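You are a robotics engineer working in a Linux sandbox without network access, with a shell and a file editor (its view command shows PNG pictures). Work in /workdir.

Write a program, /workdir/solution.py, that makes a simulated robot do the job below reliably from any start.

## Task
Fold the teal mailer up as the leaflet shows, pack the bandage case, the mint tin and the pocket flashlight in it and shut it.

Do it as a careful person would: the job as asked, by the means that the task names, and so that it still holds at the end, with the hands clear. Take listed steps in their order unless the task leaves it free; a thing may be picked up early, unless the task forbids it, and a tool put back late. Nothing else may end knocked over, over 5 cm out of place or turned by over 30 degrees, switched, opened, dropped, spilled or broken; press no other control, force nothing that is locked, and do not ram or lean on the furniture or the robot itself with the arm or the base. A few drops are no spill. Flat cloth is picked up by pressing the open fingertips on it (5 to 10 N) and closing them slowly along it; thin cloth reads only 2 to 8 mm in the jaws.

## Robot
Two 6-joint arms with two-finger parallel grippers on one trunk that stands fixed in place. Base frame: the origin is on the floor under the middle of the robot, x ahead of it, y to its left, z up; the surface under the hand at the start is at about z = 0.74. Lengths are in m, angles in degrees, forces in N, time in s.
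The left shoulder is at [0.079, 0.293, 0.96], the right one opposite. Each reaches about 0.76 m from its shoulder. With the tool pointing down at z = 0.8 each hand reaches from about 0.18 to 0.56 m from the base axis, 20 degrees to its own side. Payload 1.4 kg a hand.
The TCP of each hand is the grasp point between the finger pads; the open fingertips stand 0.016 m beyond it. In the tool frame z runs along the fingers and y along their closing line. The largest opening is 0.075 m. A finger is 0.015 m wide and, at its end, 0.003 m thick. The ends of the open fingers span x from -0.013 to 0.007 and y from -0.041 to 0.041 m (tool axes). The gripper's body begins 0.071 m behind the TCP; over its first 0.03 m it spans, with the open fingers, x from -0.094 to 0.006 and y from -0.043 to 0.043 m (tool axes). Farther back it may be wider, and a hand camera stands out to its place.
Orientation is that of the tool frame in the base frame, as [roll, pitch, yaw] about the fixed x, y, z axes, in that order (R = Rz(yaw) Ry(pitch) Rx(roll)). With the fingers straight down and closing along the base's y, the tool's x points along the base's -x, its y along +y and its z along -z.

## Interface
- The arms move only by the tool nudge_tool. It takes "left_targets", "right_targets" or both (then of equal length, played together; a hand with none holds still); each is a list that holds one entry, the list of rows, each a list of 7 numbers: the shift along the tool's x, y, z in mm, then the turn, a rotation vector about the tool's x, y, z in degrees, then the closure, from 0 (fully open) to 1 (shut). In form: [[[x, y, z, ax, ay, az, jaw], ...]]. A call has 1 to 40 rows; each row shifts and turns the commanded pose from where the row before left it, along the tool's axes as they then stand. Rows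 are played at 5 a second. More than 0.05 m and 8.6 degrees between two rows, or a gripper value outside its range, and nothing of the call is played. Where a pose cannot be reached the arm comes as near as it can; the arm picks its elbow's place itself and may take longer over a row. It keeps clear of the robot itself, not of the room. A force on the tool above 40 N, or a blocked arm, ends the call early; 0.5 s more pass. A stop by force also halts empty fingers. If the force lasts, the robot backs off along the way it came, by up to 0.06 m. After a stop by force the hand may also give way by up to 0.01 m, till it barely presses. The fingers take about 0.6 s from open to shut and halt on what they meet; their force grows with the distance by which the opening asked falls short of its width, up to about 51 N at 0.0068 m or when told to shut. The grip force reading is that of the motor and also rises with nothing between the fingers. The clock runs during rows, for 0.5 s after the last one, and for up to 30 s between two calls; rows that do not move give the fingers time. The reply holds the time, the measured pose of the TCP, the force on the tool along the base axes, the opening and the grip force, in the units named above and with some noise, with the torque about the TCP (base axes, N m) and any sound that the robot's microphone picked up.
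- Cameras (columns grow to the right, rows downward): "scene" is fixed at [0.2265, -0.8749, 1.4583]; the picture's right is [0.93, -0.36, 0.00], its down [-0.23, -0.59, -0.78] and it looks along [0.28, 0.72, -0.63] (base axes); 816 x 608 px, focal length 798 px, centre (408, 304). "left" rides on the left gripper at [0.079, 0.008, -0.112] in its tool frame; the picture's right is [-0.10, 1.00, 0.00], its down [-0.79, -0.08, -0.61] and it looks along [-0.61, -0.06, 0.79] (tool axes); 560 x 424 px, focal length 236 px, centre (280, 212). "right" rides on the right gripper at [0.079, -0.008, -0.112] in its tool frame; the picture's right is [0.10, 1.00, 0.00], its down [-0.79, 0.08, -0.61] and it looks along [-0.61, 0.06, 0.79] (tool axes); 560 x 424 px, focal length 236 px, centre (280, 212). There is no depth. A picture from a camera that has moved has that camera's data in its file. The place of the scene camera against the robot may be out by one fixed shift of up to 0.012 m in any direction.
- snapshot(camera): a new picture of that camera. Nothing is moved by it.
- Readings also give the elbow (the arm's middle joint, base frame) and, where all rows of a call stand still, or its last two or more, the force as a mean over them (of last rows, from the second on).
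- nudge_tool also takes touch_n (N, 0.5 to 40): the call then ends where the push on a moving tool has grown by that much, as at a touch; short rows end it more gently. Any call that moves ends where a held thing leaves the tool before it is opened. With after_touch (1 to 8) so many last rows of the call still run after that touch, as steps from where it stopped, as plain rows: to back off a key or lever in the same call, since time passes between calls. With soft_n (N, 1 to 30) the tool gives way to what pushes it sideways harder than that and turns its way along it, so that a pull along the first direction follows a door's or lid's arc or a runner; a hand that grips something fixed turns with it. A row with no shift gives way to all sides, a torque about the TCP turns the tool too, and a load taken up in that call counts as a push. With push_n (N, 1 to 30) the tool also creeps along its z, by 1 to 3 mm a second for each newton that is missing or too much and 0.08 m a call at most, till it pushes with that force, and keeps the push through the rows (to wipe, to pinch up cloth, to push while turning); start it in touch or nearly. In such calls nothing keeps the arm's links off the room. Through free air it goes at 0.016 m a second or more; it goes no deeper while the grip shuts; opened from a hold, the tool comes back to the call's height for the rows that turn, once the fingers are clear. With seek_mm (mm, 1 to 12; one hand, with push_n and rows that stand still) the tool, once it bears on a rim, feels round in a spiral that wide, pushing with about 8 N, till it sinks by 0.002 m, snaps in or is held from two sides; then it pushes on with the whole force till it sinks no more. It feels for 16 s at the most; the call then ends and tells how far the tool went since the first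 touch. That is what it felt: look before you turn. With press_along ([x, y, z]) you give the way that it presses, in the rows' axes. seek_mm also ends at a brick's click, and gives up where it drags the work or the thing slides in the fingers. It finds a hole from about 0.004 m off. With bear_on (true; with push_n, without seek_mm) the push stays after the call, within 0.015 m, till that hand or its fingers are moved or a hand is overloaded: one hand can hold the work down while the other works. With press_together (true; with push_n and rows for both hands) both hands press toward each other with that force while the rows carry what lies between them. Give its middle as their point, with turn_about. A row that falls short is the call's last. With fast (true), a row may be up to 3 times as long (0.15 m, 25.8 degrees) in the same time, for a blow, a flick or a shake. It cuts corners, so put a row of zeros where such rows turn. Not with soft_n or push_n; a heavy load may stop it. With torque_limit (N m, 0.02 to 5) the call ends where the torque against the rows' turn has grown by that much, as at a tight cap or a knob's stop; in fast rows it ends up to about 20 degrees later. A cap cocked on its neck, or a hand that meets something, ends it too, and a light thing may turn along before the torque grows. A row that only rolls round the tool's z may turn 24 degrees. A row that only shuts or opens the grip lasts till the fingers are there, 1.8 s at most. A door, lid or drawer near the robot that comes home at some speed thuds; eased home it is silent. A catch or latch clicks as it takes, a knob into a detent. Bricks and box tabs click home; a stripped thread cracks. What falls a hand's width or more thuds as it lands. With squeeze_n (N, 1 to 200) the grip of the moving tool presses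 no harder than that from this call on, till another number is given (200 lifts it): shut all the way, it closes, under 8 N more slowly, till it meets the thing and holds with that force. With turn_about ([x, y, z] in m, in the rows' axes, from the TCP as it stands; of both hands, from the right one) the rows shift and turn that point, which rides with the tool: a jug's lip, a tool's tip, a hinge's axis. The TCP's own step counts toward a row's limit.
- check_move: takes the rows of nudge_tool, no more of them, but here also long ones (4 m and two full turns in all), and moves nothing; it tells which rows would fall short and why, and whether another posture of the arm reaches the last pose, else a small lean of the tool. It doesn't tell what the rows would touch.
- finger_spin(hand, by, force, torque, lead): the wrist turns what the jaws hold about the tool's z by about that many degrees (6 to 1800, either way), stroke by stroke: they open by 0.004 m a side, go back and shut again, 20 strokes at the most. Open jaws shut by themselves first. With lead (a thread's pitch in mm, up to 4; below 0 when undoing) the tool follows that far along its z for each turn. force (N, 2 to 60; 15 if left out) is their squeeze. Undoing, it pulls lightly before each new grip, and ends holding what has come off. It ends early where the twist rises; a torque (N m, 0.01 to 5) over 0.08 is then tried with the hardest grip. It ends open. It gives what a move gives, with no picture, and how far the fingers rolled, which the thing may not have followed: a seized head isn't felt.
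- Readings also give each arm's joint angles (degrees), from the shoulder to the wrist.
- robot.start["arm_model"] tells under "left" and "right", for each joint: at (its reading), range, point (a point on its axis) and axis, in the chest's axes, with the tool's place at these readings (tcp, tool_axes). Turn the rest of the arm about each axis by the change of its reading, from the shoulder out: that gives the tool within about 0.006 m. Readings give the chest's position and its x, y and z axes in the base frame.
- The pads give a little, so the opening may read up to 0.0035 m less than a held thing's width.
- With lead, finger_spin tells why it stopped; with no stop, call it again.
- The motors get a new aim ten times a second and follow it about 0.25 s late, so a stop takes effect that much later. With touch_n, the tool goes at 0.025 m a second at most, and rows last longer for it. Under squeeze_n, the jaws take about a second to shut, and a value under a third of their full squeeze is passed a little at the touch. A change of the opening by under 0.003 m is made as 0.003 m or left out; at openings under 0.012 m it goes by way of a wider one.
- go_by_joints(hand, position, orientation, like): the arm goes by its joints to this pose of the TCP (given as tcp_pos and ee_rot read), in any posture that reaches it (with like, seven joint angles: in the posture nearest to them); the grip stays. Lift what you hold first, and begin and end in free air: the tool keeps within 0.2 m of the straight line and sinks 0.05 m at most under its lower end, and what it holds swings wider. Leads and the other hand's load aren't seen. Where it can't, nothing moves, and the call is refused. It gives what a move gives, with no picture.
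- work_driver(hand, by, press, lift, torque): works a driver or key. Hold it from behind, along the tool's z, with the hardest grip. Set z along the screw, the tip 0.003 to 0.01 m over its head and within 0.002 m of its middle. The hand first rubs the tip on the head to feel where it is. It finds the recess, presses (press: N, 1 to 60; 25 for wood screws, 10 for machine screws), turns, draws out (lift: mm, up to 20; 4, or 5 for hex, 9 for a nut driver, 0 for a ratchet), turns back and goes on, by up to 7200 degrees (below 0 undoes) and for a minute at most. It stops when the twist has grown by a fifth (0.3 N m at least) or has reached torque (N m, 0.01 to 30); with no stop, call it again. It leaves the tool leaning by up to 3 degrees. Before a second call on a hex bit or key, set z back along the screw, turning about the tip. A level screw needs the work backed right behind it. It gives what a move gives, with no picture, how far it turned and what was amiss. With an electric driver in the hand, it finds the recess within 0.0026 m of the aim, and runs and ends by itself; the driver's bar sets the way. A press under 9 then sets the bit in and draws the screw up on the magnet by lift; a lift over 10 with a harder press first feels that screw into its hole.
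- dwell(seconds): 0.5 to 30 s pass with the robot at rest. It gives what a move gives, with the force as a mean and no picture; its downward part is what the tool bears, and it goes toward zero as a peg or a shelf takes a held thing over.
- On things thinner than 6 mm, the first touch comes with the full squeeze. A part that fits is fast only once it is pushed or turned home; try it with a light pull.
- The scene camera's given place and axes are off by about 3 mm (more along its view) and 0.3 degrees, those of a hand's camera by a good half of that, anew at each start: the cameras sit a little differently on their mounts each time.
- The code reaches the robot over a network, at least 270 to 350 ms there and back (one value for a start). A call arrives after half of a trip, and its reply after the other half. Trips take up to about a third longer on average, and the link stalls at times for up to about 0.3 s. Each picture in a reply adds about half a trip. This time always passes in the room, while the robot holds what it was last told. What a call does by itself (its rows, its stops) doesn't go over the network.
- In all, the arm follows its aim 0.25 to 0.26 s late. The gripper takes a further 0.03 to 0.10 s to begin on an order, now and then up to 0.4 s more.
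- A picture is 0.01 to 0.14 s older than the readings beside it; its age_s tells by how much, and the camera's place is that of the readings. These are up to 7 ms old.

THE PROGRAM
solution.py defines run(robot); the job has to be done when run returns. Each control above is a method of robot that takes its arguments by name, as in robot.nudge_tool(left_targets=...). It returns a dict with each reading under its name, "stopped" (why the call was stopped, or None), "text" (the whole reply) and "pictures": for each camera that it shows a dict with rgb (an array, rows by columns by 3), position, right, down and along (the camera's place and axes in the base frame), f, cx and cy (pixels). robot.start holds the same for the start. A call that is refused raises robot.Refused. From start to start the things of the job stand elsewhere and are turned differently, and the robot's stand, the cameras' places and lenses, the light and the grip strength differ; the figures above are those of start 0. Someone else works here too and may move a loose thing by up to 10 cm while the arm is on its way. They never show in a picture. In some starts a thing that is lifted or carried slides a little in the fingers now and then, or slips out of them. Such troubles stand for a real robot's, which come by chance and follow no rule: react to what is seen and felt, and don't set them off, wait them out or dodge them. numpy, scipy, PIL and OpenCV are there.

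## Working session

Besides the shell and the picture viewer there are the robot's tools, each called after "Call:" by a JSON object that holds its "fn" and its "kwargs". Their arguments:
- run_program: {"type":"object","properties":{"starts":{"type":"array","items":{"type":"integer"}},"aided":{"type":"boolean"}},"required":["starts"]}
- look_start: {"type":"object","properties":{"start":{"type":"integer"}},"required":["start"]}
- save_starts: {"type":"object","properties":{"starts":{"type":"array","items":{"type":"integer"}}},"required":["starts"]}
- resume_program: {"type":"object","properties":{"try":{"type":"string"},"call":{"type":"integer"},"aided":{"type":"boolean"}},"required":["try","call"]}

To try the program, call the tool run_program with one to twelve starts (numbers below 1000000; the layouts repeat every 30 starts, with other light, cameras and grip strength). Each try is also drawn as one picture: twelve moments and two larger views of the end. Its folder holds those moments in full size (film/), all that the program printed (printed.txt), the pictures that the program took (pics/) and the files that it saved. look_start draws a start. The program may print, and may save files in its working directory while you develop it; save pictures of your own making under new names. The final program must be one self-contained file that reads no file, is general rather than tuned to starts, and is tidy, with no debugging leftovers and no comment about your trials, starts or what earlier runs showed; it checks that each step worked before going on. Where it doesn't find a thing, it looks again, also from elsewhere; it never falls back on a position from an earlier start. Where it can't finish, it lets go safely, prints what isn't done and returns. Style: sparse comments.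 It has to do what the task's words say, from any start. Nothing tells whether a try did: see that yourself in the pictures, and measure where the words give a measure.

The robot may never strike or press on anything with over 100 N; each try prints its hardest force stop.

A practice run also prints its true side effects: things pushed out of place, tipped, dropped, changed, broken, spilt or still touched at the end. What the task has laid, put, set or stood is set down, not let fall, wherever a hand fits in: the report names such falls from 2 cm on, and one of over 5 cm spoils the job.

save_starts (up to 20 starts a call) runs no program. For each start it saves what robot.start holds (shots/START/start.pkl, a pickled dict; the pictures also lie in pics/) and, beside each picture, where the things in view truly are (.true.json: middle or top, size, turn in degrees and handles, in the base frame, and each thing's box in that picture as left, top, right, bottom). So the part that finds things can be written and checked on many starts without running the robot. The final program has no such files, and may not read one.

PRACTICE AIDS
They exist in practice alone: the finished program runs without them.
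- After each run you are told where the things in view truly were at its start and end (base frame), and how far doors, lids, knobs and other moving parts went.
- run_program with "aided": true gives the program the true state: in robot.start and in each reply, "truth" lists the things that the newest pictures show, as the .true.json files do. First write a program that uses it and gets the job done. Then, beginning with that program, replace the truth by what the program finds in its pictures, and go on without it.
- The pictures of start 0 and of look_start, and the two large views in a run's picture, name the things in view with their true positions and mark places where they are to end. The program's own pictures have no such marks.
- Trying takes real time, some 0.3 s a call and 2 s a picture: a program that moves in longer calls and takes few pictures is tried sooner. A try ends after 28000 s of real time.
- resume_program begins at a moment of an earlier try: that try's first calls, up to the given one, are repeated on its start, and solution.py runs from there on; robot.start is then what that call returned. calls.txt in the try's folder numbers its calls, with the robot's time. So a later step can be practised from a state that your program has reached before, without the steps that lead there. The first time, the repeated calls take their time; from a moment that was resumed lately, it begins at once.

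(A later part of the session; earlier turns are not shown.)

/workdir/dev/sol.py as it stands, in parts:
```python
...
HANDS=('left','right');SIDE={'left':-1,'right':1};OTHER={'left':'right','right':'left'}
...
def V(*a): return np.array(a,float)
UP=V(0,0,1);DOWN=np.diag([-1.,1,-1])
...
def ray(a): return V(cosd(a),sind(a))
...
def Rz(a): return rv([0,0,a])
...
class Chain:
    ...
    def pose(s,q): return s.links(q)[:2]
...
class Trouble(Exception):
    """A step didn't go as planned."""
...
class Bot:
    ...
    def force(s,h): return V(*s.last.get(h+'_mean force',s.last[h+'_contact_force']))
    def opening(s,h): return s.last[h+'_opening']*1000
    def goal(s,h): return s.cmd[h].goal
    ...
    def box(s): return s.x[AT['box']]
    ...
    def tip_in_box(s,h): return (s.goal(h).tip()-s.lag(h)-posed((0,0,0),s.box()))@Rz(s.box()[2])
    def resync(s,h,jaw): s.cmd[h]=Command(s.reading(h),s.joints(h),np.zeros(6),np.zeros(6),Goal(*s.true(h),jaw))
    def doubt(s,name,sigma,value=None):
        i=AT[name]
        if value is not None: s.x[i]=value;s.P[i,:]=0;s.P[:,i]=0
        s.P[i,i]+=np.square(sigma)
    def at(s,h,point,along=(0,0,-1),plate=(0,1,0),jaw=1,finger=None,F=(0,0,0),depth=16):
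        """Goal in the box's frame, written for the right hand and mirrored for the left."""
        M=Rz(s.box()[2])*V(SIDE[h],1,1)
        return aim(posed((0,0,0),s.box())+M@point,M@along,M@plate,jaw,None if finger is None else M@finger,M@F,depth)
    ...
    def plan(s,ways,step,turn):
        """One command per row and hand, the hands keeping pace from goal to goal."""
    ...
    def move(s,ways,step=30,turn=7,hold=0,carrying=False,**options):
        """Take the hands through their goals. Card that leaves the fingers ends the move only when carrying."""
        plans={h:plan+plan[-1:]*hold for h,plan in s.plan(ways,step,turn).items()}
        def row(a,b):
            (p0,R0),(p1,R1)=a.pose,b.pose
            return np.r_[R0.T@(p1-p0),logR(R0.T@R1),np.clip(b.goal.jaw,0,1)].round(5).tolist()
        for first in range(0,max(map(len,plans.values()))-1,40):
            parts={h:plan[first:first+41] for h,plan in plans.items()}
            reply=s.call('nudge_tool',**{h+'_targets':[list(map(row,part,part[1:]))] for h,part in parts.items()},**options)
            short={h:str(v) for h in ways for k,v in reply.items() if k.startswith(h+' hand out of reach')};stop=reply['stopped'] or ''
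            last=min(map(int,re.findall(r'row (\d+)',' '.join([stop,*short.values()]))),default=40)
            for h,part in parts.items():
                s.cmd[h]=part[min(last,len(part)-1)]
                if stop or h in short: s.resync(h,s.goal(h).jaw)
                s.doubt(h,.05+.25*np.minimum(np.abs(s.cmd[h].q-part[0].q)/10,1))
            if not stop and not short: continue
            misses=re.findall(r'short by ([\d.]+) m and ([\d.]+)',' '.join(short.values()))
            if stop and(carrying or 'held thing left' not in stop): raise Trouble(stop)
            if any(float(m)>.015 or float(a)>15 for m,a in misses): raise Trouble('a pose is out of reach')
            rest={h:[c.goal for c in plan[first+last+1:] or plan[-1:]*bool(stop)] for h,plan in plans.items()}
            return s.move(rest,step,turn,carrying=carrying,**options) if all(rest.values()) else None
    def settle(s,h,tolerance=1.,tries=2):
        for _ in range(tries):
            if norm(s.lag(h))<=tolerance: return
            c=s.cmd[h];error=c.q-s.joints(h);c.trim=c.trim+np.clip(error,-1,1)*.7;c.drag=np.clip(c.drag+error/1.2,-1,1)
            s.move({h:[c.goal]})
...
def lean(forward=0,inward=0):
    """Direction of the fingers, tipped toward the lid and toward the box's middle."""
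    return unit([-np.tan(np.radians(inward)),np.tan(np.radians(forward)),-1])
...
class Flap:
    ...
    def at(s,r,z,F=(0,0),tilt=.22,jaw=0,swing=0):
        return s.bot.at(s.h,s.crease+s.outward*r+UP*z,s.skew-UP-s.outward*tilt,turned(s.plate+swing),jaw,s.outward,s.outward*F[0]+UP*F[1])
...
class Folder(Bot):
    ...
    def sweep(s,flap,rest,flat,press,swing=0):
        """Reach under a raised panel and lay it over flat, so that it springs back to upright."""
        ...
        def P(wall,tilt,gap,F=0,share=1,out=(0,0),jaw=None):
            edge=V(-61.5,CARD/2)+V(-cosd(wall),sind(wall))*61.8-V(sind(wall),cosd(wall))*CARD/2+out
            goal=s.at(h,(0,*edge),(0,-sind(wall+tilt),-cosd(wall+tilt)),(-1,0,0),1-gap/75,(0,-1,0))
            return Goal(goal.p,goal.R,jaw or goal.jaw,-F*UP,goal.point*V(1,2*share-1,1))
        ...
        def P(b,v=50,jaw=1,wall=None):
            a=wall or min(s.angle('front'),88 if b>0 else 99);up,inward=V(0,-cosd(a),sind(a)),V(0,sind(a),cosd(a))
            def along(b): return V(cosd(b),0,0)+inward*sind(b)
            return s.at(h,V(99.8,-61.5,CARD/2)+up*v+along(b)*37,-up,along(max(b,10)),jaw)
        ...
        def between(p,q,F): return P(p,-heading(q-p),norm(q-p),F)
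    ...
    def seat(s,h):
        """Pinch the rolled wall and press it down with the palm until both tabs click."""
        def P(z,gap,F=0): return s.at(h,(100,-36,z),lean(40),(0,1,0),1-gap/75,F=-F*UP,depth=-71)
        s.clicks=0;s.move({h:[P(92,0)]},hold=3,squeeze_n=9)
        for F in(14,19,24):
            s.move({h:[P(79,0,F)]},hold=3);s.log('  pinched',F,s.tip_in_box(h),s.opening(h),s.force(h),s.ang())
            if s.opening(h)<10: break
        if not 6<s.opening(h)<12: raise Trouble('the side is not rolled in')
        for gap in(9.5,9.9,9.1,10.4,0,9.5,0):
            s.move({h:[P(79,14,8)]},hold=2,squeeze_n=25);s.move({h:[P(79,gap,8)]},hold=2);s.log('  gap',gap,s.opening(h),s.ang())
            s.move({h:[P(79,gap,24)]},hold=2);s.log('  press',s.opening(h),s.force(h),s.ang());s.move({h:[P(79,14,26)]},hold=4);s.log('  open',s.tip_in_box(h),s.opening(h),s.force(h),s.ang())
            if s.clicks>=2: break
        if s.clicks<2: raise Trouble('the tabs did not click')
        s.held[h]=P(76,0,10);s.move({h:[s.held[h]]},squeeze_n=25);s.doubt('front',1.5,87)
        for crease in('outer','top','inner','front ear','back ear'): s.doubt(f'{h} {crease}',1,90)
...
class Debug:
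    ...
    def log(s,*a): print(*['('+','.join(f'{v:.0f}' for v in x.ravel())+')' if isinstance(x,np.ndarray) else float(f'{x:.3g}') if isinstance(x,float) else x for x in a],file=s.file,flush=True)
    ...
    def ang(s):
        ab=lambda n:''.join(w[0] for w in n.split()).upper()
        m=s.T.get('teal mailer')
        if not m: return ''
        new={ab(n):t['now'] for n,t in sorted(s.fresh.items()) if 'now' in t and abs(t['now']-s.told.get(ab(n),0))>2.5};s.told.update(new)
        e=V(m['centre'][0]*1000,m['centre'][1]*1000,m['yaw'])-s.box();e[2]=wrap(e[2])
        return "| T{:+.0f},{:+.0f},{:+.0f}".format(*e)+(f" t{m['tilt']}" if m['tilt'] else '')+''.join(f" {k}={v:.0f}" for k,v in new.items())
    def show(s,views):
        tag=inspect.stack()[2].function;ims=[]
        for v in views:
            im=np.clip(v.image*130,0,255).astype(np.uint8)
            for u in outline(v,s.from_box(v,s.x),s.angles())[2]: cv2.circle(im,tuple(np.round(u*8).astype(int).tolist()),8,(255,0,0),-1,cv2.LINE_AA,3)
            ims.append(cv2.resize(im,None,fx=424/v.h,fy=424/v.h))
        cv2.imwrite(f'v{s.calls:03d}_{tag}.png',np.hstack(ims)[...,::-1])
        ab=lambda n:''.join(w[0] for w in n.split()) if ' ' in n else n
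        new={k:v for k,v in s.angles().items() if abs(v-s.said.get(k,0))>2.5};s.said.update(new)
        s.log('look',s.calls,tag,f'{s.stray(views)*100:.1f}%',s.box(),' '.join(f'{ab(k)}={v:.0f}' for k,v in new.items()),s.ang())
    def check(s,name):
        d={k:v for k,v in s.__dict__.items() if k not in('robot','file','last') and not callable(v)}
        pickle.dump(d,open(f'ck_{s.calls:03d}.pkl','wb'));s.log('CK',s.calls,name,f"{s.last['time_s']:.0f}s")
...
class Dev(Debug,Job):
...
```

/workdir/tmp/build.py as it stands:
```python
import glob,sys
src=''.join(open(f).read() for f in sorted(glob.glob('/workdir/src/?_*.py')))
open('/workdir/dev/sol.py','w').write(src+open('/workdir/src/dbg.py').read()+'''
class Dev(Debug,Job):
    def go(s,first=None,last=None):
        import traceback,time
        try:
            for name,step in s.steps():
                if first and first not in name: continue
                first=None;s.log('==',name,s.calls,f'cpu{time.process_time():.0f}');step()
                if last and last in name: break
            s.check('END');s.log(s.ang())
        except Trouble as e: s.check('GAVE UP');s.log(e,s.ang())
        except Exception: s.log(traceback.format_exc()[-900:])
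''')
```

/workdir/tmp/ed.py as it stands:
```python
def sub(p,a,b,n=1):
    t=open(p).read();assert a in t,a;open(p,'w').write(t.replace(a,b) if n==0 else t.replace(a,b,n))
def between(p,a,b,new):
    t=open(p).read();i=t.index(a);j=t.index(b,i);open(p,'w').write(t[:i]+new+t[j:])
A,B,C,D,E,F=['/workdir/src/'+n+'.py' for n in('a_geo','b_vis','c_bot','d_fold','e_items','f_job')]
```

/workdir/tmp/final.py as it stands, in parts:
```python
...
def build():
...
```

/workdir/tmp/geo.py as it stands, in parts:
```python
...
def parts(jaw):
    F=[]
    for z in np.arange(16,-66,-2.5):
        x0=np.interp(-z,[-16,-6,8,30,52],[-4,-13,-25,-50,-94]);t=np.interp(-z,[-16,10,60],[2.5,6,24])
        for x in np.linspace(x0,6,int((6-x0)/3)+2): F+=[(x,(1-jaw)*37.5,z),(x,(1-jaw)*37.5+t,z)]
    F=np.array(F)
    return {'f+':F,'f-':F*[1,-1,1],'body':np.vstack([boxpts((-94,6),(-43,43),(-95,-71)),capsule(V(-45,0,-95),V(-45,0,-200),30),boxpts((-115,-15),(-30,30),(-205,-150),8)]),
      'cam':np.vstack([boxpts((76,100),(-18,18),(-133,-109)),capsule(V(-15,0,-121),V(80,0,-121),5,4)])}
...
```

```bash
cd /workdir && for n in 65 69 79; do echo "######## $n"; tmp/lg '' 098_start$n | grep -E 'FW=|BW=|^==' | grep -oE '^== [a-z ]*|FW=[0-9]*|BW=[0-9]*' | tr '\n' ' ' | sed 's/== [a-z ]*== /== /g'; echo;  tmp/lg '/CK .* raised/,/== pack the mint/!d' 098_start$n | grep -v -E '^  follow.*T[-+0-9,]*$' | cut -c1-110; done; tmp/lg '' 098_start63 | grep -E 'FW=' | cut -c1-150
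```

```text
######## 65
== choose a place to work  == place the blank  == fold the front wall  FW=27 FW=6 FW=66 FW=161 FW=87 == fold the left front ear  == fold the left back ear  == curl the left side  == close the sides  BW=49 BW=92 BW=85 BW=87 == pack the bandage case  == fold the left wing  BW=91 == fold the tuck  == shut the lid  
CK 244 raised 432s
look 247 glance 0.0% (404,18,-90) back=85 | T-11,+3,+1 BW=85
  follow (189,19,40) (-1,-1,-2) 17.7 | T-11,+4,-0 RIW=47 ROW=14 RWT=9
  follow (166,17,72) (1,1,-2) 36.9 | T-12,+5,-0 RIW=44 ROW=39
  follow (130,14,95) (1,4,1) 56.4 | T-13,+5,-0 RIW=40 ROW=65
  follow (86,14,100) (-3,4,4) 63.5 | T-13,+6,-1 RIW=37 ROW=90 RWT=6
  follow (57,19,102) (0,-1,-1) 63.5 | T-13,+6,-1 RIW=56 RWT=12
  follow (48,3,53) (1,15,13) 57.7 | T-13,+6,-1 LBE=78 RIW=112
  follow (45,5,56) (4,13,10) 57.7 | T-13,+5,-1 RWT=10
  follow (64,20,40) (0,-2,2) 41.8 | T-8,+3,+2 RBE=89 RIW=131
  follow (76,16,29) (8,2,1) 30.7 | T-8,+3,+2 RIW=139 RWT=15
  in (-0,-5,1) 30.4 | T-8,+3,+2
CK 260 rolled 458s
  pinched 14 (98,-39,86) 9.3 (-3,-1,21) | T-8,+3,+2 RIW=119 RWT=61
  gap 9.5 10.5 | T-8,+2,+3 LBE=76 RIW=110 RWT=69
  press 10.5 (-5,-2,30) | T-8,+2,+3
  open (100,-42,79) 14.3 (-5,-0,31) | T-8,+2,+3
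  gap 9.9 10.9 | T-8,+2,+3
  press 10.5 (-3,-1,29) | T-8,+2,+3
  open (100,-42,79) 13.6 (-4,-0,32) | T-8,+3,+3
STOP 272 row 2 (right hand): the held thing left the tool; the commanded 
  gap 9.1 8.7 | T-7,+4,+3
  press 8.7 (-4,-1,27) | T-7,+4,+3
  open (100,-40,79) 13.6 (-3,0,30) | T-7,+3,+3
  gap 10.4 10.9 | T-7,+3,+3
  press 12.1 (-3,0,28) | T-7,+4,+3
  open (100,-39,79) 13.0 (-3,1,29) | T-7,+4,+3
  gap 0 8.7 | T-7,+4,+3 RIW=107 RWT=73
  press 8.7 (-2,-1,27) | T-7,+4,+3
EXTRA 283 heard click, click
  open (100,-40,77) 13.6 (-1,2,27) | T-7,+4,+3 RIW=90 RWT=91
  ear (-35,15,-35) | T-6,+4,+3 LBE=94
CK 286 right 513s
look 289 glance 0.0% (403,18,-90) lbe=94 rbe=90 ro=90 rt=90 ri=90 | T-5,+4,+3
TROUBLE the card is stuck | T-4,+3,+2
ADRIFT left (-20,6,-10)
  scan left outer 42.0 0 4.1143723
  scan left inner 68.0 25 3.7119217
  searched 0.141 0.00263 (409,18,-89)
look 297 glance 0.3% (409,18,-89) lt=6 li=25 | T-9,+3,+1
look 300 glance 0.0% (409,17,-89)  | T-9,+4,+1
  follow (-187,21,40) (-1,-3,-3) 17.0 | T-9,+4,+1 t1 LIW=52 LOW=13 LWT=9
  follow (-166,20,72) (-1,-2,-1) 36.3 | T-9,+4,+1 t1 LIW=47 LOW=38
  follow (-129,11,90) (-2,7,6) 55.8 | T-9,+4,+1 LIW=42 LOW=66 LWT=6
  follow (-82,18,104) (-1,-0,1) 62.6 | T-9,+4,+1 LIW=39 LOW=89
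  follow (-59,20,101) (2,-2,0) 62.6 | T-8,+4,+1 LIW=55 LWT=11
  follow (-48,-2,47) (-1,20,18) 57.0 | T-9,+4,+1 LIW=112
  follow (-62,14,37) (-1,4,5) 44.6 | T-7,+3,+1 LBE=91 LIW=129
  follow (-78,16,29) (-6,2,2) 30.7 | T-7,+3,+1 LIW=140
  in (2,6,2) 30.7 | T-7,+3,+1
CK 311 rolled 560s
  pinched 14 (-98,-38,84) 9.0 (-7,2,23) | T-7,+3,+1 LIW=118 LWT=61
  gap 9.5 9.6 | T-7,+3,+1 LIW=112 LWT=68
EXTRA 316 heard click, click
  press 9.6 (-2,-0,26) | T-7,+3,+1 BW=87 LIW=99 LWT=81
  open (-101,-42,76) 13.6 (-2,-2,28) | T-7,+3,+1 LIW=96 LWT=84
look 323 achieve 0.0% (412,17,-89) back=88 lbe=90 lo=90 lt=90 li=90 | T-10,+3,+0 LIW=88 LWT=91
== pack the mint tin 323 cpu23
######## 69
== choose a place to work  == place the blank  == fold the front wall  FW=27 FW=8 FW=31 FW=82 FW=44 FW=69 FW=158 FW=86 == fold the left front ear  FW=84 FW=87 == fold the right front ear  FW=83 FW=87 == fold the right back ear  == curl the right side  == close the sides  BW=50 BW=92 BW=85 
CK 337 raised 582s
look 340 glance 0.0% (407,12,-88) back=84 | T+6,+2,+0 BW=85
  follow (186,22,32) (2,-4,5) 18.0 | T+4,+4,-1 RBE=95 RFE=80 RIW=43 ROW=13 RWT=9
  follow (164,23,68) (3,-5,3) 36.7 | T+5,+4,-1 RIW=33 ROW=42 RWT=6
  follow (127,14,89) (3,4,6) 56.2 | T+2,+6,-3 RFE=86 ROW=69
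  follow (84,21,103) (-0,-3,2) 62.9 | T+2,+6,-2 t1 RFE=93 ROW=91
  follow (56,23,101) (1,-5,0) 62.9 | T+2,+6,-2 RBE=105 RFE=100 RIW=53 RWT=15
  follow (45,7,48) (4,11,17) 57.4 | T+2,+6,-2 RBE=95 RFE=90 RIW=111
  follow (59,9,27) (5,9,15) 41.0 | T+3,+7,-2 RBE=90 RIW=134
  follow (74,11,24) (11,7,6) 35.3 | T+3,+7,-2 RWT=20
  follow (79,12,22) (5,6,8) 26.2 | T+3,+7,-2 RIW=129 RWT=33
STOP 355 row 2 (right hand): the held thing left the tool; the commanded 
  follow (82,14,23) (2,4,7) 19.4 | T+4,+6,-1 RIW=124 RWT=46
  in (4,-2,7) 19.4 | T+4,+6,-1
CK 357 rolled 616s
  pinched 14 (98,-40,84) 9.1 (-4,-2,21) | T+5,+5,-1 RIW=119 RWT=61
STOP 361 row 3 (right hand): the held thing left the tool; the commanded 
  gap 9.5 9.1 | T+7,+5,+0 RIW=111 RWT=69
  press 9.4 (-2,1,27) | T+7,+5,+0 RIW=107 RWT=73
EXTRA 364 heard click, click
  open (99,-41,75) 14.2 (-2,2,28) | T+7,+5,+0 RIW=99 RWT=82
  ear (-31,16,-33) | T+7,+5,+0 LBE=149 RIW=90 RWT=90
CK 367 right 639s
look 370 glance 0.0% (408,13,-88) lbe=94 rbe=90 ro=90 rt=90 ri=90 | T+7,+4,+0
  follow (-164,48,70) (-24,-30,-33) 17.5 | T+7,+4,+0 LBE=95 LIW=25
TROUBLE the card is stuck | T+7,+4,+0
ADRIFT left (-17,8,-11)
  scan left outer 42.0 0 4.140774
  scan left inner 68.0 20 4.3515244
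  searched 0.165 0.00218 (409,14,-88)
look 378 glance 0.2% (409,14,-88) lt=7 li=20 | T+7,+3,+0
look 381 glance 0.1% (409,14,-88)  | T+7,+3,+0
  follow (-190,23,40) (2,-5,-3) 17.5 | T+7,+3,+0 t1 LIW=51 LOW=12 LWT=9
  follow (-166,22,72) (-1,-4,-2) 37.0 | T+7,+3,+0 t1 LIW=47 LOW=39
  follow (-129,11,90) (-2,7,5) 55.7 | T+7,+3,+0 LIW=39 LOW=69 LWT=5
  follow (-85,14,97) (2,4,8) 62.6 | T+7,+2,+0 t1 LFE=90 LIW=45 LOW=90 LWT=8
  follow (-57,22,106) (1,-4,-5) 62.6 | T+8,+2,+0 t1 LIW=54
  follow (-49,2,52) (1,16,14) 57.1 | T+7,+2,+0 LIW=108 LWT=12
  follow (-64,15,39) (0,3,3) 42.0 | T+9,+1,-1 LIW=129
  follow (-79,18,31) (-5,0,-1) 30.7 | T+9,+1,-1 LBE=90 LIW=140
  in (0,5,-1) 30.7 | T+9,+1,-1
CK 392 rolled 686s
  pinched 14 (-98,-38,83) 9.1 (-2,1,19) | T+9,+1,-1 LIW=120 LWT=60
  gap 9.5 10.3 | T+9,+1,-1 LIW=110 LWT=69
  press 10.1 (-2,1,26) | T+9,+1,-1
  open (-101,-42,75) 13.9 (-2,-2,27) | T+9,+1,-1
  gap 9.9 10.3 | T+9,+1,-1
  press 10.1 (-2,0,27) | T+9,+1,-1
  open (-100,-41,76) 14.2 (-1,-2,26) | T+9,+1,-1
  gap 9.1 10.1 | T+9,+1,-1
  press 10.1 (-4,1,28) | T+9,+1,-1
  open (-101,-41,75) 13.9 (-2,-1,27) | T+9,+1,-1
  gap 10.4 10.6 | T+9,+1,-1
  press 10.6 (-2,-0,28) | T+9,+1,-1
  open (-100,-42,75) 14.4 (-2,-2,27) | T+9,+1,-1
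  gap 0 8.6 | T+9,+1,-1
  press 8.6 (-3,0,25) | T+9,+1,-1
  open (-101,-41,76) 13.4 (-2,-2,26) | T+9,+1,-1
  gap 9.5 10.3 | T+9,+1,-1
  press 10.3 (-2,0,27) | T+9,+1,-1
  open (-101,-41,75) 14.2 (-2,-2,28) | T+9,+1,-1
  gap 0 8.6 | T+9,+1,-1
  press 8.6 (-3,1,26) | T+9,+1,-1
  open (-100,-41,76) 13.7 (-1,-0,26) | T+9,+1,-1
TROUBLE the tabs did not click | T+9,+1,-1
look 426 glance 0.0% (409,14,-88) lo=52 li=68 | T+9,+1,-1 LIW=76 LWT=41
look 429 glance 0.1% (409,14,-88)  | T+9,+1,-1
  follow (-114,20,92) (-2,-2,-3) 37.2 | T+9,+1,-1 LBE=82 LIW=78
  follow (-99,27,103) (3,-9,-7) 56.2 | T+9,+1,-1 LWT=44
  follow (-78,30,111) (8,-12,-11) 62.9 | T+10,-0,-1 LBE=101 LWT=47
  follow (-77,30,111) (6,-12,-11) 62.9 | T+10,-0,-1 LBE=106
  follow (-53,25,115) (-4,-7,-14) 62.9 | T+10,-0,-1 LBE=118 LIW=76
TROUBLE the card is stuck | T+10,-0,-1
  scan left inner 68.3 85 0.44665337
look 447 glance 0.0% (409,14,-88) lo=42 lt=11 li=85 | T+10,+0,-1 LWT=41
TROUBLE the left side would not close | T+10,+0,-1
  scan left outer 41.7 50 1.1273117
look 453 achieve 0.1% (409,14,-88) lo=49 lt=16 | T+6,-10,+1 LFE=87 LOW=42
CK 453 GAVE UP 804s
could not fold the left outer | T+6,-10,+1
######## 79
== choose a place to work  == place the blank  == fold the front wall  FW=26 FW=7 FW=36 FW=160 FW=86 == fold the left front ear  == fold the left back ear  == curl the left side  == close the sides  BW=50 BW=92 BW=85 == pack the bandage case  == fold the left wing  BW=88 == fold the right wing  FW=89 
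CK 262 raised 472s
look 265 glance 0.0% (407,14,270) back=85 | T-12,+5,+1 BW=85
  follow (190,20,37) (-2,-2,0) 17.9 | T-13,+6,-0 RBE=95 RIW=47 ROW=13 RWT=9
  follow (163,20,74) (4,-2,-3) 37.2 | T-13,+6,-0 RIW=43 ROW=44
  follow (129,14,91) (2,4,5) 55.7 | T-15,+7,-1 RIW=37 ROW=69 RWT=5
  follow (86,16,97) (-3,2,8) 62.4 | T-15,+7,-1 RFE=95 RIW=42 ROW=91 RWT=8
  follow (56,22,103) (1,-4,-2) 62.4 | T-15,+8,-1 RIW=56 RWT=12
  follow (47,7,53) (2,11,13) 56.8 | T-15,+8,-2 RFE=90 RIW=110
  follow (61,11,32) (2,7,10) 40.6 | T-13,+7,-0 RBE=90 RIW=136
  follow (78,15,26) (6,3,5) 31.9 | T-13,+7,-0 RWT=18
  follow (80,15,25) (4,3,5) 28.6 | T-13,+7,-0 RWT=24
  follow (82,15,25) (3,3,6) 25.2 | T-13,+7,-0 RIW=132 RWT=30
  in (3,-3,6) 25.2 | T-13,+7,-0
CK 281 rolled 505s
  pinched 14 (99,-37,86) 8.7 (-4,-3,24) | T-11,+6,+1 RIW=119 RWT=61
  gap 9.5 10.4 | T-11,+6,+2 RIW=110 RWT=69
  press 10.4 (-3,-3,30) | T-11,+6,+2
  open (101,-40,79) 14.6 (-3,-1,32) | T-11,+6,+2
  gap 9.9 10.4 | T-11,+6,+2
  press 10.4 (-3,-3,30) | T-11,+6,+2
  open (100,-40,79) 14.6 (-2,-1,32) | T-11,+6,+2
  gap 9.1 10.1 | T-11,+6,+2
STOP 294 row 1 (right hand): the held thing left the tool; the commanded 
  press 8.4 (-1,-0,29) | T-10,+7,+2
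  open (101,-38,79) 15.7 (-3,-1,33) | T-10,+6,+2 RIW=100 RWT=73
  gap 10.4 11.2 | T-10,+6,+2 RIW=109 RWT=69
  press 10.9 (-2,-2,29) | T-10,+6,+2
  open (102,-38,79) 14.0 (-2,-1,32) | T-10,+6,+2
  gap 0 8.7 | T-10,+7,+2 RWT=72
  press 8.7 (-3,-2,28) | T-10,+7,+2
  open (102,-38,79) 14.0 (-2,-1,32) | T-10,+7,+2
STOP 306 row 3 (right hand): the held thing left the tool; the commanded 
  gap 9.5 9.2 | T-9,+7,+3 RIW=115 RWT=65
  press 9.2 (-1,0,26) | T-9,+7,+3 RIW=105 RWT=76
EXTRA 309 heard click, click
  open (101,-36,77) 14.3 (-0,1,27) | T-9,+7,+3 RIW=92 RWT=88
  ear (-37,9,-40) | T-8,+7,+2 LBE=94 RWT=90
CK 312 right 571s
look 315 glance 0.0% (407,15,271) lbe=94 rbe=90 ro=90 rt=90 ri=90 | T-8,+6,+1
TROUBLE the card is stuck | T-8,+6,+1
ADRIFT left (-19,5,-14)
  scan left outer 42.0 0 3.8152084
  scan left inner 68.0 30 3.0663147
  searched 0.131 0.0 (410,17,272)
look 323 glance 0.0% (410,17,272) lt=4 | T-10,+4,+0 t1 RIW=90
look 326 glance 0.0% (410,17,272)  | T-10,+4,+0 t1
  follow (-189,21,40) (1,-3,-3) 17.4 | T-9,+3,-1 t1 LIW=57 LOW=11 LWT=9
  follow (-165,19,72) (-2,-1,-2) 36.7 | T-9,+3,-1 t1 LIW=52 LOW=39
  follow (-129,15,93) (-2,3,2) 56.0 | T-9,+3,-1 t1 LIW=48 LOW=65
  follow (-84,14,101) (1,4,4) 63.0 | T-9,+3,-1 t1 LIW=42 LOW=90 LWT=5
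  follow (-57,20,102) (0,-2,-1) 63.0 | T-9,+3,-1 t1 LIW=57 LWT=10
  follow (-49,-0,50) (0,18,15) 57.7 | T-10,+3,+0 LIW=110
  follow (-64,15,36) (1,3,6) 40.9 | T-8,+2,-1 LIW=132
  follow (-79,16,29) (-6,2,1) 30.2 | T-8,+2,-1 LBE=90 LIW=139 LWT=14
  in (2,6,1) 30.2 | T-8,+2,-1
CK 337 rolled 619s
  pinched 14 (-99,-38,83) 10.4 (-2,1,20) | T-8,+2,-1 LIW=120 LWT=59
  pinched 19 (-99,-39,82) 8.7 (-2,2,26) | T-8,+2,-1
  gap 9.5 9.0 | T-8,+2,-1 LIW=116 LWT=64
  press 9.0 (-3,-0,27) | T-8,+2,-1 LIW=112 LWT=68
  open (-100,-43,76) 16.2 (-3,-0,30) | T-8,+2,-1 LIW=99 LWT=73
  gap 9.9 10.6 | T-7,+2,-1 LIW=109 LWT=69
  press 10.6 (-2,1,27) | T-7,+2,-1
  open (-102,-42,77) 13.7 (-4,1,30) | T-7,+2,-1
STOP 350 row 2 (left hand): the held thing left the tool; the commanded p
  gap 9.1 8.4 | T-6,+1,-2
  press 8.4 (-2,-0,26) | T-6,+1,-2
  open (-102,-41,76) 14.6 (-2,1,29) | T-6,+1,-2
  gap 10.4 10.9 | T-6,+1,-2
  press 10.6 (-1,1,26) | T-6,+1,-2
  open (-102,-41,77) 13.7 (-1,-0,28) | T-6,+1,-2
  gap 0 8.7 | T-6,+0,-2
  press 8.7 (-1,1,27) | T-6,+0,-2 LWT=71
  open (-102,-40,76) 13.7 (-2,-1,29) | T-6,+0,-2
  gap 9.5 10.4 | T-6,+0,-2
  press 10.4 (-3,0,26) | T-6,+0,-2
  open (-101,-40,76) 14.3 (-1,-1,28) | T-6,+0,-2
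  gap 0 8.7 | T-6,+0,-2
  press 8.7 (-2,1,26) | T-6,+0,-2
  open (-101,-41,76) 13.7 (-2,-0,29) | T-6,+0,-2
TROUBLE the tabs did not click | T-6,+0,-2
look 373 glance 0.0% (410,17,272) lo=52 li=68 | T-6,+1,-2 LIW=76 LWT=40
look 376 glance 0.0% (410,17,272) lt=8 | T-6,+1,-2
  follow (-129,10,80) (-3,8,2) 17.9 | T-6,+1,-2 LOW=47
  follow (-116,18,89) (0,0,0) 36.7 | T-6,+1,-2 LBE=86 LIW=80 LOW=38 LWT=43
  follow (-79,28,108) (8,-10,-7) 62.2 | T-3,-6,-3 LBE=90 LIW=72 LWT=51
  follow (-75,28,109) (5,-10,-9) 62.4 | T-2,-7,-3 LBE=96 LFE=95
  follow (-53,23,112) (-4,-5,-11) 62.4 | T-2,-8,-3 LBE=109 LFE=110 LOW=42
  follow (-43,38,91) (-5,-20,-25) 59.4 | T-2,-8,-3 LWT=48
TROUBLE the card is stuck | T-2,-8,-3
look 395 glance 0.0% (410,17,272) lo=43 | T-2,-4,-2 LIW=76 LWT=40
TROUBLE the left side would not close | T-2,-4,-2
ADRIFT right (-13,-10,-22)
  scan left outer 42.6 75 1.8300133
  searched 0.0312 0.0142 (457,23,266)
look 401 achieve 1.4% (457,23,266) lo=81 | T-10,+3,-1 LBE=94 LFE=90
== pack the mint tin 401 cpu28
  pried 27 57.8 (0,-0,-0) | T+7,+2,-0 FW=26
look 101 pry 0.9% (441,1,-91) front=6 | T+8,+2,+0 FW=7
  under (53,61) (5,-4,1) | T+9,+2,+0 FW=60
  flat (46,161) | T+10,+2,+0 FW=161 LFE=-76 RFE=-76
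look 114 achieve 1.2% (443,1,-91) front=87 lfe=-35 rfe=-38 | T+8,+2,-0 FW=87 LFE=-38 RFE=-38
  swept 2.4 | T+10,+2,-2 FW=84 LFE=164
look 158 achieve 0.9% (387,-2,-92) lfe=90 | T+8,+2,-0 FW=87 LFE=88
  swept 2.4 | T+12,+1,+4 FW=84 RFE=163
look 170 achieve 0.9% (389,-2,-89) rfe=90 | T+8,+2,-1 FW=88 RFE=88
look 333 glance 1.9% (405,16,-90) ro=50 rt=9 ri=69 | T+14,+2,+2 t1 FW=84 RIW=75 RWT=39
look 396 achieve 11.4% (477,25,-91)  | T-46,-23,+5 t40 FW=80 RFE=88 ROW=17
```

```bash
cd /workdir && grep -h -m2 "held thing" runs/098_start62/calls.txt | cut -c1-400
cat > tmp/e.py <<'E'
exec(open('tmp/ed.py').read())
between(C,"            for h,part in parts.items():\n                s.cmd[h]=part","    def settle","""            idle={h:[s.goal(h)] for h in HANDS if stop and h not in ways}
            for h,part in parts.items():
                s.cmd[h]=part[min(last,len(part)-1)];s.doubt(h,.05+.25*np.minimum(np.abs(s.cmd[h].q-part[0].q)/10,1))
            for h in HANDS if stop else short: s.resync(h,s.goal(h).jaw)
            if not stop and not short: continue
            misses=re.findall(r'short by ([\\d.]+) m and ([\\d.]+)',' '.join(short.values()))
            if stop and(carrying or 'held thing left' not in stop): raise Trouble(stop)
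            if any(float(m)>.015 or float(a)>15 for m,a in misses): raise Trouble('a pose is out of reach')
            rest={h:[c.goal for c in plan[first+last+1:] or plan[-1:]*bool(stop)] for h,plan in plans.items()}
            return s.move({**rest,**idle},step,turn,carrying=carrying,**options) if all(rest.values()) else None
""")
sub('/workdir/src/dbg.py',"    def show(s,views):","""    def tab(s,h):
        g=lambda n:s.T.get(f'{h} {n}',{}).get('now',0);o,t,i=g('outer wall'),g('wall top'),g('inner wall')
        p=V(103.2,1.25)+71.1*ray(o)+6.8*ray(o+t)+72.9*ray(o+t+i)
        return f'tab {p[0]:.1f},{p[1]:.1f} o{o:.1f} t{t:.0f} g{s.opening(h):.1f} F'+','.join(f'{v:.0f}' for v in s.force(h)@Rz(s.box()[2])*V(SIDE[h],1,1))+f" FW{s.T.get('front wall',{}).get('now',0):.0f} BW{s.T.get('back wall',{}).get('now',0):.0f}"
    def show(s,views):""")
between(D,"        for gap in(9.5,9.9","        if s.clicks<2: raise","""        for gap,out in((9.2,0),(9.2,-2),(9.6,0),(9.6,-2),(9,2),(10,0),(10,-2)):
            s.move({h:[P(81,13,0)]},hold=1,squeeze_n=25);s.log('  free',s.tab(h));s.move({h:[P(81,gap,0,out)]},hold=2);s.log('  gap',gap,out,s.tab(h))
            s.move({h:[P(79,gap,24,out)]},hold=2);s.log('  press',s.tab(h));s.move({h:[P(79,14,26)]},hold=4);s.log('  open',s.tab(h))
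            if s.clicks>=2: break
""")
sub(D,"def P(z,gap,F=0): return s.at(h,(100,-36,z),lean(40),(0,1,0),1-gap/75,F=-F*UP,depth=-71)","def P(z,gap,F=0,out=0): return s.at(h,(100,-36,z),lean(40),(0,1,0),1-gap/75,F=(out,0,-F),depth=-71)")
sub(D,"s.log('  pinched',F,s.tip_in_box(h),s.opening(h),s.force(h),s.ang())","s.log('  pinched',F,s.tip_in_box(h),s.tab(h))")
E
python3 tmp/e.py; cat > tmp/rx <<'E'
#!/bin/bash
# rx run call 'python stmts on s' -> solution.py that resumes and runs the statements
cd /workdir; python3 tmp/build.py; d=$(ls -d /workdir/runs/$1*|tail -1)
cat > solution.py <<F
import sys,traceback; sys.path.insert(0,'/workdir/dev')
from sol import *
def run(robot):
    s=Dev(robot,'$d/ck_$(printf %03d $2).pkl')
    try:
        $3
    except Exception: s.log(traceback.format_exc()[-400:])
    s.check('END')
F
E
chmod +x tmp/rx; tmp/rx 098_start69 392 "s.seat('left')"
```

```text
(no output)
```

Call:
{"fn": "resume_program", "kwargs": {"try": "098_start69", "call": 392, "aided": true}}

```text
start 69: the program ran to its end; ended at 700 s after 7 calls; force stops 1, the hardest at 40 N; side effects: welcome box right side is still touched; welcome box right inner is still touched; welcome box left side is still touched; welcome box left inner is still touched; welcome box right roll is still touched; welcome box left roll is still touched; picture: runs/099_start69/film.png
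truly, at the start (base frame, m): teal mailer middle [0.353, 0.018, 0.741], turned -116.0 degrees; bandage case middle [0.576, 0.198, 0.748], turned -120.0 degrees; teal mailer inside top [0.357, 0.017, 0.743], turned -116.0 degrees; mint tin middle [0.409, 0.326, 0.748], turned -120.0 degrees; pocket flashlight middle [0.458, -0.388, 0.748], turned 163.0 degrees; teal mailer right outer wall middle [0.292, -0.106, 0.741], turned to 0.0 degrees (shut 90.0, open 0.0); teal mailer right wall top middle [0.275, -0.141, 0.741], turned to 0.0 degrees (shut 90.0, open 0.0); teal mailer right back ear middle [0.383, -0.138, 0.741], turned to 0.0 degrees (shut 90.0, open 0.0); teal mailer right inner wall middle [0.258, -0.176, 0.741], turned to 0.0 degrees (shut 90.0, open 0.0); teal mailer right front ear middle [0.211, -0.054, 0.741], turned to -0.0 degrees (shut 90.0, open 0.0); teal mailer back wall middle [0.44, -0.025, 0.741], turned to -0.0 degrees (shut 90.0, open 0.0); teal mailer right lid wing middle [0.474, -0.173, 0.741], turned to 0.0 degrees (shut 90.0, open 0.0); teal mailer front wall middle [0.266, 0.061, 0.741], turned to 0.0 degrees (shut 90.0, open 0.0); teal mailer lid middle [0.526, -0.067, 0.741], turned to -0.0 degrees (shut 90.0, open 0.0); teal mailer left back ear middle [0.495, 0.091, 0.741], turned to 0.0 degrees (shut 90.0, open 0.0); teal mailer left outer wall middle [0.415, 0.143, 0.741], turned to 0.0 degrees (shut 90.0, open 0.0)
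truly, at the end (base frame, m): teal mailer middle [0.418, 0.015, 0.741], turned -89.0 degrees; bandage case middle [0.522, 0.43, 0.748], turned -163.0 degrees; teal mailer inside top [0.422, 0.015, 0.743], turned -89.0 degrees; mint tin middle [0.463, 0.331, 0.748], turned -176.0 degrees; pocket flashlight middle [0.458, -0.388, 0.748], turned 163.0 degrees; teal mailer left outer wall middle [0.416, 0.118, 0.777], turned to 90.1 degrees (shut 90.0, open 0.0); teal mailer left inner wall middle [0.416, 0.111, 0.777], turned to 89.3 degrees (shut 90.0, open 0.0); teal mailer right outer wall middle [0.42, -0.089, 0.777], turned to 89.6 degrees (shut 90.0, open 0.0); teal mailer left back ear middle [0.452, 0.115, 0.777], turned to 89.7 degrees (shut 90.0, open 0.0); teal mailer left wall top middle [0.416, 0.114, 0.812], turned to 91.1 degrees (shut 90.0, open 0.0); teal mailer left front ear middle [0.381, 0.114, 0.777], turned to 89.7 degrees (shut 90.0, open 0.0); teal mailer right wall top middle [0.42, -0.085, 0.813], turned to 89.6 degrees (shut 90.0, open 0.0); teal mailer right front ear middle [0.385, -0.086, 0.777], turned to 89.5 degrees (shut 90.0, open 0.0); teal mailer back wall middle [0.481, 0.016, 0.777], turned to 87.2 degrees (shut 90.0, open 0.0); teal mailer right lid wing middle [0.491, -0.102, 0.872], turned to -1.4 degrees (shut 90.0, open 0.0); teal mailer left lid wing middle [0.486, 0.135, 0.872], turned to -1.4 degrees (shut 90.0, open 0.0)
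truly, parts that move: teal mailer right outer wall turns from 90 (shut) to 0 (open) degrees: 0 at the start, 0 to 91.5 on the way, 89.6 at the end; teal mailer right wall top turns from 90 (shut) to 0 (open) degrees: 0 at the start, 0 to 89.9 on the way, 89.6 at the end; teal mailer right back ear turns from 90 (shut) to 0 (open) degrees: 0 at the start, 0 to 172 on the way, 89.5 at the end; teal mailer right inner wall turns from 90 (shut) to 0 (open) degrees: 0 at the start, 0 to 134.3 on the way, 90.8 at the end; teal mailer right front ear turns from 90 (shut) to 0 (open) degrees: -0 at the start, -64.8 to 160.7 on the way, 89.5 at the end; teal mailer back wall turns from 90 (shut) to 0 (open) degrees: -0 at the start, -0 to 92.2 on the way, 87.2 at the end; teal mailer right lid wing turns from 90 (shut) to 0 (open) degrees: 0 at the start, -1.4 to 0.1 on the way, -1.4 at the end; teal mailer front wall turns from 90 (shut) to 0 (open) degrees: 0 at the start, 0 to 158.3 on the way, 87.9 at the end
```

```bash
cd /workdir && tmp/lg ''
```

```text
  pinched 14 (-99,-38,83) tab 96.8,2.8 o90.4 t60 g8.9 F2,-2,18 FW88 BW86
  free tab 92.1,3.2 o90.3 t58 g13.2 F0,-1,4 FW88 BW86
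  gap 9.2 0 tab 96.8,2.8 o90.4 t60 g9.1 F-0,-1,3 FW88 BW86
  press tab 96.8,1.8 o90.0 t70 g9.4 F1,-4,28 FW88 BW86
EXTRA 398 heard click, click
  open tab 96.9,-0.0 o89.6 t86 g14.2 F-2,-2,26 FW88 BW87
CK 399 END 700s
```

```bash
cd /workdir && tmp/rx 098_start63 295 "s.seat('right')"
```

```text
(no output)
```

Call:
{"fn": "resume_program", "kwargs": {"try": "098_start63", "call": 295, "aided": true}}

```text
start 63: the program ran to its end; ended at 569 s after 21 calls; force stops 1, the hardest at 40 N; side effects: welcome box left back ear is still touched; welcome box right side is still touched; welcome box right inner is still touched; welcome box left dust is still touched; welcome box right roll is still touched; picture: runs/100_start63/film.png
truly, at the start (base frame, m): teal mailer middle [0.431, -0.043, 0.741], turned -103.0 degrees; bandage case middle [0.736, 0.201, 0.748], turned 137.0 degrees; teal mailer inside top [0.435, -0.043, 0.743], turned -103.0 degrees; mint tin middle [0.416, 0.267, 0.748], turned 153.0 degrees; pocket flashlight middle [0.615, -0.283, 0.748], turned -153.0 degrees; teal mailer right front ear middle [0.309, -0.145, 0.741], turned to -0.0 degrees (shut 90.0, open 0.0); teal mailer left front ear middle [0.367, 0.104, 0.741], turned to -0.0 degrees (shut 90.0, open 0.0); teal mailer right outer wall middle [0.4, -0.178, 0.741], turned to 0.0 degrees (shut 90.0, open 0.0); teal mailer front wall middle [0.337, -0.02, 0.741], turned to 0.0 degrees (shut 90.0, open 0.0); teal mailer right wall top middle [0.391, -0.216, 0.741], turned to 0.0 degrees (shut 90.0, open 0.0); teal mailer left wall top middle [0.472, 0.131, 0.741], turned to 0.0 degrees (shut 90.0, open 0.0); teal mailer left inner wall middle [0.481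, 0.168, 0.741], turned to 0.0 degrees (shut 90.0, open 0.0); teal mailer left outer wall middle [0.463, 0.093, 0.741], turned to 0.0 degrees (shut 90.0, open 0.0); teal mailer right inner wall middle [0.382, -0.253, 0.741], turned to 0.0 degrees (shut 90.0, open 0.0); teal mailer right back ear middle [0.495, -0.189, 0.741], turned to 0.0 degrees (shut 90.0, open 0.0); teal mailer back wall middle [0.526, -0.065, 0.741], turned to -0.0 degrees (shut 90.0, open 0.0)
truly, at the end (base frame, m): teal mailer middle [0.416, 0.02, 0.741], turned -87.0 degrees; bandage case middle [0.61, 0.25, 0.748], turned 133.0 degrees; teal mailer inside top [0.42, 0.02, 0.743], turned -87.0 degrees; mint tin middle [0.463, 0.325, 0.748], turned -176.0 degrees; pocket flashlight middle [0.615, -0.283, 0.748], turned -153.0 degrees; teal mailer right outer wall middle [0.421, -0.083, 0.777], turned to 89.9 degrees (shut 90.0, open 0.0); teal mailer right inner wall middle [0.421, -0.077, 0.778], turned to 90.9 degrees (shut 90.0, open 0.0); teal mailer left back ear middle [0.445, 0.129, 0.776], turned to 75.0 degrees (shut 90.0, open 0.0); teal mailer right back ear middle [0.455, -0.078, 0.776], turned to 89.6 degrees (shut 90.0, open 0.0); teal mailer right wall top middle [0.421, -0.08, 0.813], turned to 89.5 degrees (shut 90.0, open 0.0); teal mailer right front ear middle [0.386, -0.082, 0.777], turned to 89.6 degrees (shut 90.0, open 0.0); teal mailer left front ear middle [0.376, 0.119, 0.777], turned to 88.0 degrees (shut 90.0, open 0.0); teal mailer left outer wall middle [0.409, 0.159, 0.742], turned to 0.3 degrees (shut 90.0, open 0.0); teal mailer left wall top middle [0.407, 0.197, 0.742], turned to 1.8 degrees (shut 90.0, open 0.0); teal mailer left lid wing middle [0.474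, 0.142, 0.873], turned to -2.1 degrees (shut 90.0, open 0.0); teal mailer left inner wall middle [0.405, 0.229, 0.762], turned to 33.6 degrees (shut 90.0, open 0.0)
truly, parts that move: teal mailer right front ear turns from 90 (shut) to 0 (open) degrees: -0 at the start, -76.1 to 163.2 on the way, 89.6 at the end; teal mailer left front ear turns from 90 (shut) to 0 (open) degrees: -0 at the start, -76.1 to 163.5 on the way, 88 at the end; teal mailer right outer wall turns from 90 (shut) to 0 (open) degrees: 0 at the start, 0 to 90.9 on the way, 89.9 at the end; teal mailer front wall turns from 90 (shut) to 0 (open) degrees: 0 at the start, 0 to 161.1 on the way, 85.3 at the end; teal mailer right wall top turns from 90 (shut) to 0 (open) degrees: 0 at the start, -0.6 to 89.5 on the way, 89.5 at the end; teal mailer left wall top turns from 90 (shut) to 0 (open) degrees: 0 at the start, 0 to 14 on the way, 1.8 at the end; teal mailer left inner wall turns from 90 (shut) to 0 (open) degrees: 0 at the start, 0 to 70.9 on the way, 33.6 at the end; teal mailer left outer wall turns from 90 (shut) to 0 (open) degrees: 0 at the start, 0 to 1.4 on the way, 0.3 at the end
```

```bash
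cd /workdir && tmp/lg ''; tmp/rx 098_start79 337 "s.seat('left')"
```

```text
  pinched 14 (99,-37,84) tab 96.8,2.8 o90.4 t60 g8.9 F1,-2,21 FW85 BW86
  free tab 92.4,3.1 o90.2 t58 g13.0 F1,-1,7 FW85 BW86
STOP 299 row 3 (right hand): the held thing left the tool; the commanded 
  gap 9.2 0 tab 96.8,2.8 o90.4 t60 g9.1 F2,-4,8 FW85 BW86
  press tab 96.9,2.3 o90.1 t65 g9.4 F-0,-2,26 FW85 BW86
  open tab 90.8,2.0 o89.7 t70 g14.2 F-1,-4,29 FW85 BW86
  free tab 91.9,2.1 o89.8 t69 g13.4 F-0,-2,6 FW85 BW86
  gap 9.2 -2 tab 96.9,1.9 o90.0 t69 g9.6 F2,-3,6 FW85 BW86
  press tab 96.8,1.9 o90.0 t69 g9.6 F2,-2,26 FW85 BW86
  open tab 92.5,2.0 o89.7 t70 g13.4 F-2,-2,27 FW85 BW86
  free tab 92.5,2.0 o89.7 t70 g13.7 F-1,-3,6 FW85 BW86
STOP 308 row 3 (right hand): the held thing left the tool; the commanded 
  gap 9.6 0 tab 96.9,2.4 o90.2 t64 g9.6 F3,-2,4 FW85 BW86
  press tab 96.9,1.7 o89.9 t71 g9.6 F-0,-1,26 FW85 BW86
  open tab 95.2,1.8 o89.8 t70 g14.4 F-1,-1,27 FW85 BW86
  free tab 95.1,1.9 o89.9 t69 g14.4 F-1,-1,4 FW85 BW86
  gap 9.6 -2 tab 96.9,1.9 o90.3 t69 g10.1 F2,-2,5 FW85 BW86
EXTRA 314 heard click, click
  press tab 96.9,0.6 o89.7 t80 g9.8 F0,-1,25 FW85 BW86
  open tab 96.8,0.4 o89.7 t82 g13.7 F-2,-2,26 FW85 BW86
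CK 316 END 569s
```

Call:
{"fn": "resume_program", "kwargs": {"try": "098_start79", "call": 337, "aided": true}}

```text
start 79: the program ran to its end; ended at 658 s after 17 calls; force stops 0; side effects: welcome box right side is still touched; welcome box right inner is still touched; welcome box left side is still touched; welcome box left inner is still touched; welcome box right roll is still touched; welcome box left roll is still touched; picture: runs/101_start79/film.png
truly, at the start (base frame, m): teal mailer middle [0.457, -0.034, 0.741], turned 174.0 degrees; bandage case middle [0.385, 0.316, 0.748], turned -177.0 degrees; teal mailer inside top [0.456, -0.038, 0.743], turned 174.0 degrees; mint tin middle [0.431, 0.176, 0.748], turned -14.0 degrees; pocket flashlight middle [0.385, -0.413, 0.748], turned 63.0 degrees; teal mailer right back ear middle [0.319, -0.115, 0.741], turned to 0.0 degrees (shut 90.0, open 0.0); teal mailer right lid wing middle [0.317, -0.213, 0.741], turned to 0.0 degrees (shut 90.0, open 0.0); teal mailer right outer wall middle [0.319, -0.019, 0.741], turned to -0.0 degrees (shut 90.0, open 0.0); teal mailer right wall top middle [0.28, -0.014, 0.741], turned to -0.0 degrees (shut 90.0, open 0.0); teal mailer right inner wall middle [0.242, -0.01, 0.741], turned to -0.0 degrees (shut 90.0, open 0.0); teal mailer back wall middle [0.446, -0.131, 0.741], turned to -0.0 degrees (shut 90.0, open 0.0); teal mailer lid middle [0.435, -0.225, 0.741], turned to -0.0 degrees (shut 90.0, open 0.0); teal mailer right front ear middle [0.341, 0.075, 0.741], turned to -0.0 degrees (shut 90.0, open 0.0); teal mailer tuck flap middle [0.425, -0.317, 0.741], turned to -0.0 degrees (shut 90.0, open 0.0); teal mailer front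 wall middle [0.467, 0.062, 0.741], turned to 0.0 degrees (shut 90.0, open 0.0); teal mailer left lid wing middle [0.553, -0.239, 0.741], turned to 0.0 degrees (shut 90.0, open 0.0)
truly, at the end (base frame, m): teal mailer middle [0.403, 0.018, 0.741], turned -90.0 degrees; bandage case middle [0.461, 0.353, 0.748], turned -175.0 degrees; teal mailer inside top [0.407, 0.018, 0.743], turned -90.0 degrees; mint tin middle [0.327, 0.391, 0.748], turned 17.0 degrees; pocket flashlight middle [0.385, -0.413, 0.748], turned 63.0 degrees; teal mailer left outer wall middle [0.402, 0.122, 0.777], turned to 90.0 degrees (shut 90.0, open 0.0); teal mailer left inner wall middle [0.402, 0.115, 0.778], turned to 90.7 degrees (shut 90.0, open 0.0); teal mailer right outer wall middle [0.404, -0.085, 0.777], turned to 89.6 degrees (shut 90.0, open 0.0); teal mailer right inner wall middle [0.404, -0.079, 0.778], turned to 90.4 degrees (shut 90.0, open 0.0); teal mailer right back ear middle [0.439, -0.081, 0.776], turned to 89.5 degrees (shut 90.0, open 0.0); teal mailer left back ear middle [0.437, 0.119, 0.776], turned to 89.6 degrees (shut 90.0, open 0.0); teal mailer left front ear middle [0.368, 0.118, 0.776], turned to 89.6 degrees (shut 90.0, open 0.0); teal mailer right wall top middle [0.404, -0.082, 0.813], turned to 90.0 degrees (shut 90.0, open 0.0); teal mailer left wall top middle [0.402, 0.118, 0.813], turned to 89.7 degrees (shut 90.0, open 0.0); teal mailer right front ear middle [0.369, -0.082, 0.776], turned to 89.5 degrees (shut 90.0, open 0.0); teal mailer back wall middle [0.466, 0.019, 0.777], turned to 88.5 degrees (shut 90.0, open 0.0)
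truly, parts that move: teal mailer right back ear turns from 90 (shut) to 0 (open) degrees: 0 at the start, 0 to 172 on the way, 89.5 at the end; teal mailer right lid wing turns from 90 (shut) to 0 (open) degrees: 0 at the start, 0 to 0.1 on the way, 0.1 at the end; teal mailer right outer wall turns from 90 (shut) to 0 (open) degrees: -0 at the start, -0 to 90.8 on the way, 89.6 at the end; teal mailer right wall top turns from 90 (shut) to 0 (open) degrees: -0 at the start, -0.6 to 90.5 on the way, 90 at the end; teal mailer right inner wall turns from 90 (shut) to 0 (open) degrees: -0 at the start, -0 to 137.2 on the way, 90.4 at the end; teal mailer back wall turns from 90 (shut) to 0 (open) degrees: -0 at the start, -0 to 92 on the way, 88.5 at the end; teal mailer lid turns from 90 (shut) to 0 (open) degrees: -0 at the start, -1.6 to 0.2 on the way, -1.6 at the end; teal mailer right front ear turns from 90 (shut) to 0 (open) degrees: -0 at the start, -72.1 to 163.4 on the way, 89.5 at the end
```

```bash
cd /workdir && tmp/lg ''
```

```text
  pinched 14 (-99,-38,83) tab 94.9,3.1 o90.4 t57 g10.6 F2,-3,20 FW88 BW86
  pinched 19 (-99,-39,82) tab 96.8,2.6 o90.3 t62 g9.0 F1,-3,26 FW88 BW86
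  free tab 94.4,2.6 o90.3 t62 g11.5 F0,-2,6 FW88 BW86
  gap 9.2 0 tab 96.8,2.7 o90.3 t62 g8.7 F-0,-1,3 FW88 BW86
  press tab 95.2,1.9 o90.3 t69 g10.1 F1,-2,27 FW88 BW86
  open tab 95.2,1.8 o89.9 t70 g14.0 F-1,-2,28 FW88 BW86
  free tab 94.3,2.0 o90.3 t68 g11.5 F1,-1,3 FW88 BW86
  gap 9.2 -2 tab 96.8,2.1 o90.3 t67 g8.4 F1,-1,2 FW88 BW86
  press tab 96.9,2.1 o90.3 t67 g8.4 F3,-3,27 FW88 BW86
  open tab 89.1,2.1 o90.0 t71 g14.8 F1,-3,29 FW88 BW86
STOP 349 row 8 (left hand): the held thing left the tool; the commanded p
  free tab 93.7,2.0 o89.8 t69 g11.8 F-1,-1,5 FW88 BW86
  gap 9.6 0 tab 95.6,1.9 o90.3 t69 g10.4 F-1,-1,5 FW88 BW86
EXTRA 352 heard click, click
  press tab 96.8,0.2 o90.1 t84 g9.5 F-0,-2,26 FW88 BW87
  open tab 96.8,-0.4 o89.6 t89 g14.3 F-1,-1,26 FW88 BW88
CK 354 END 658s
```

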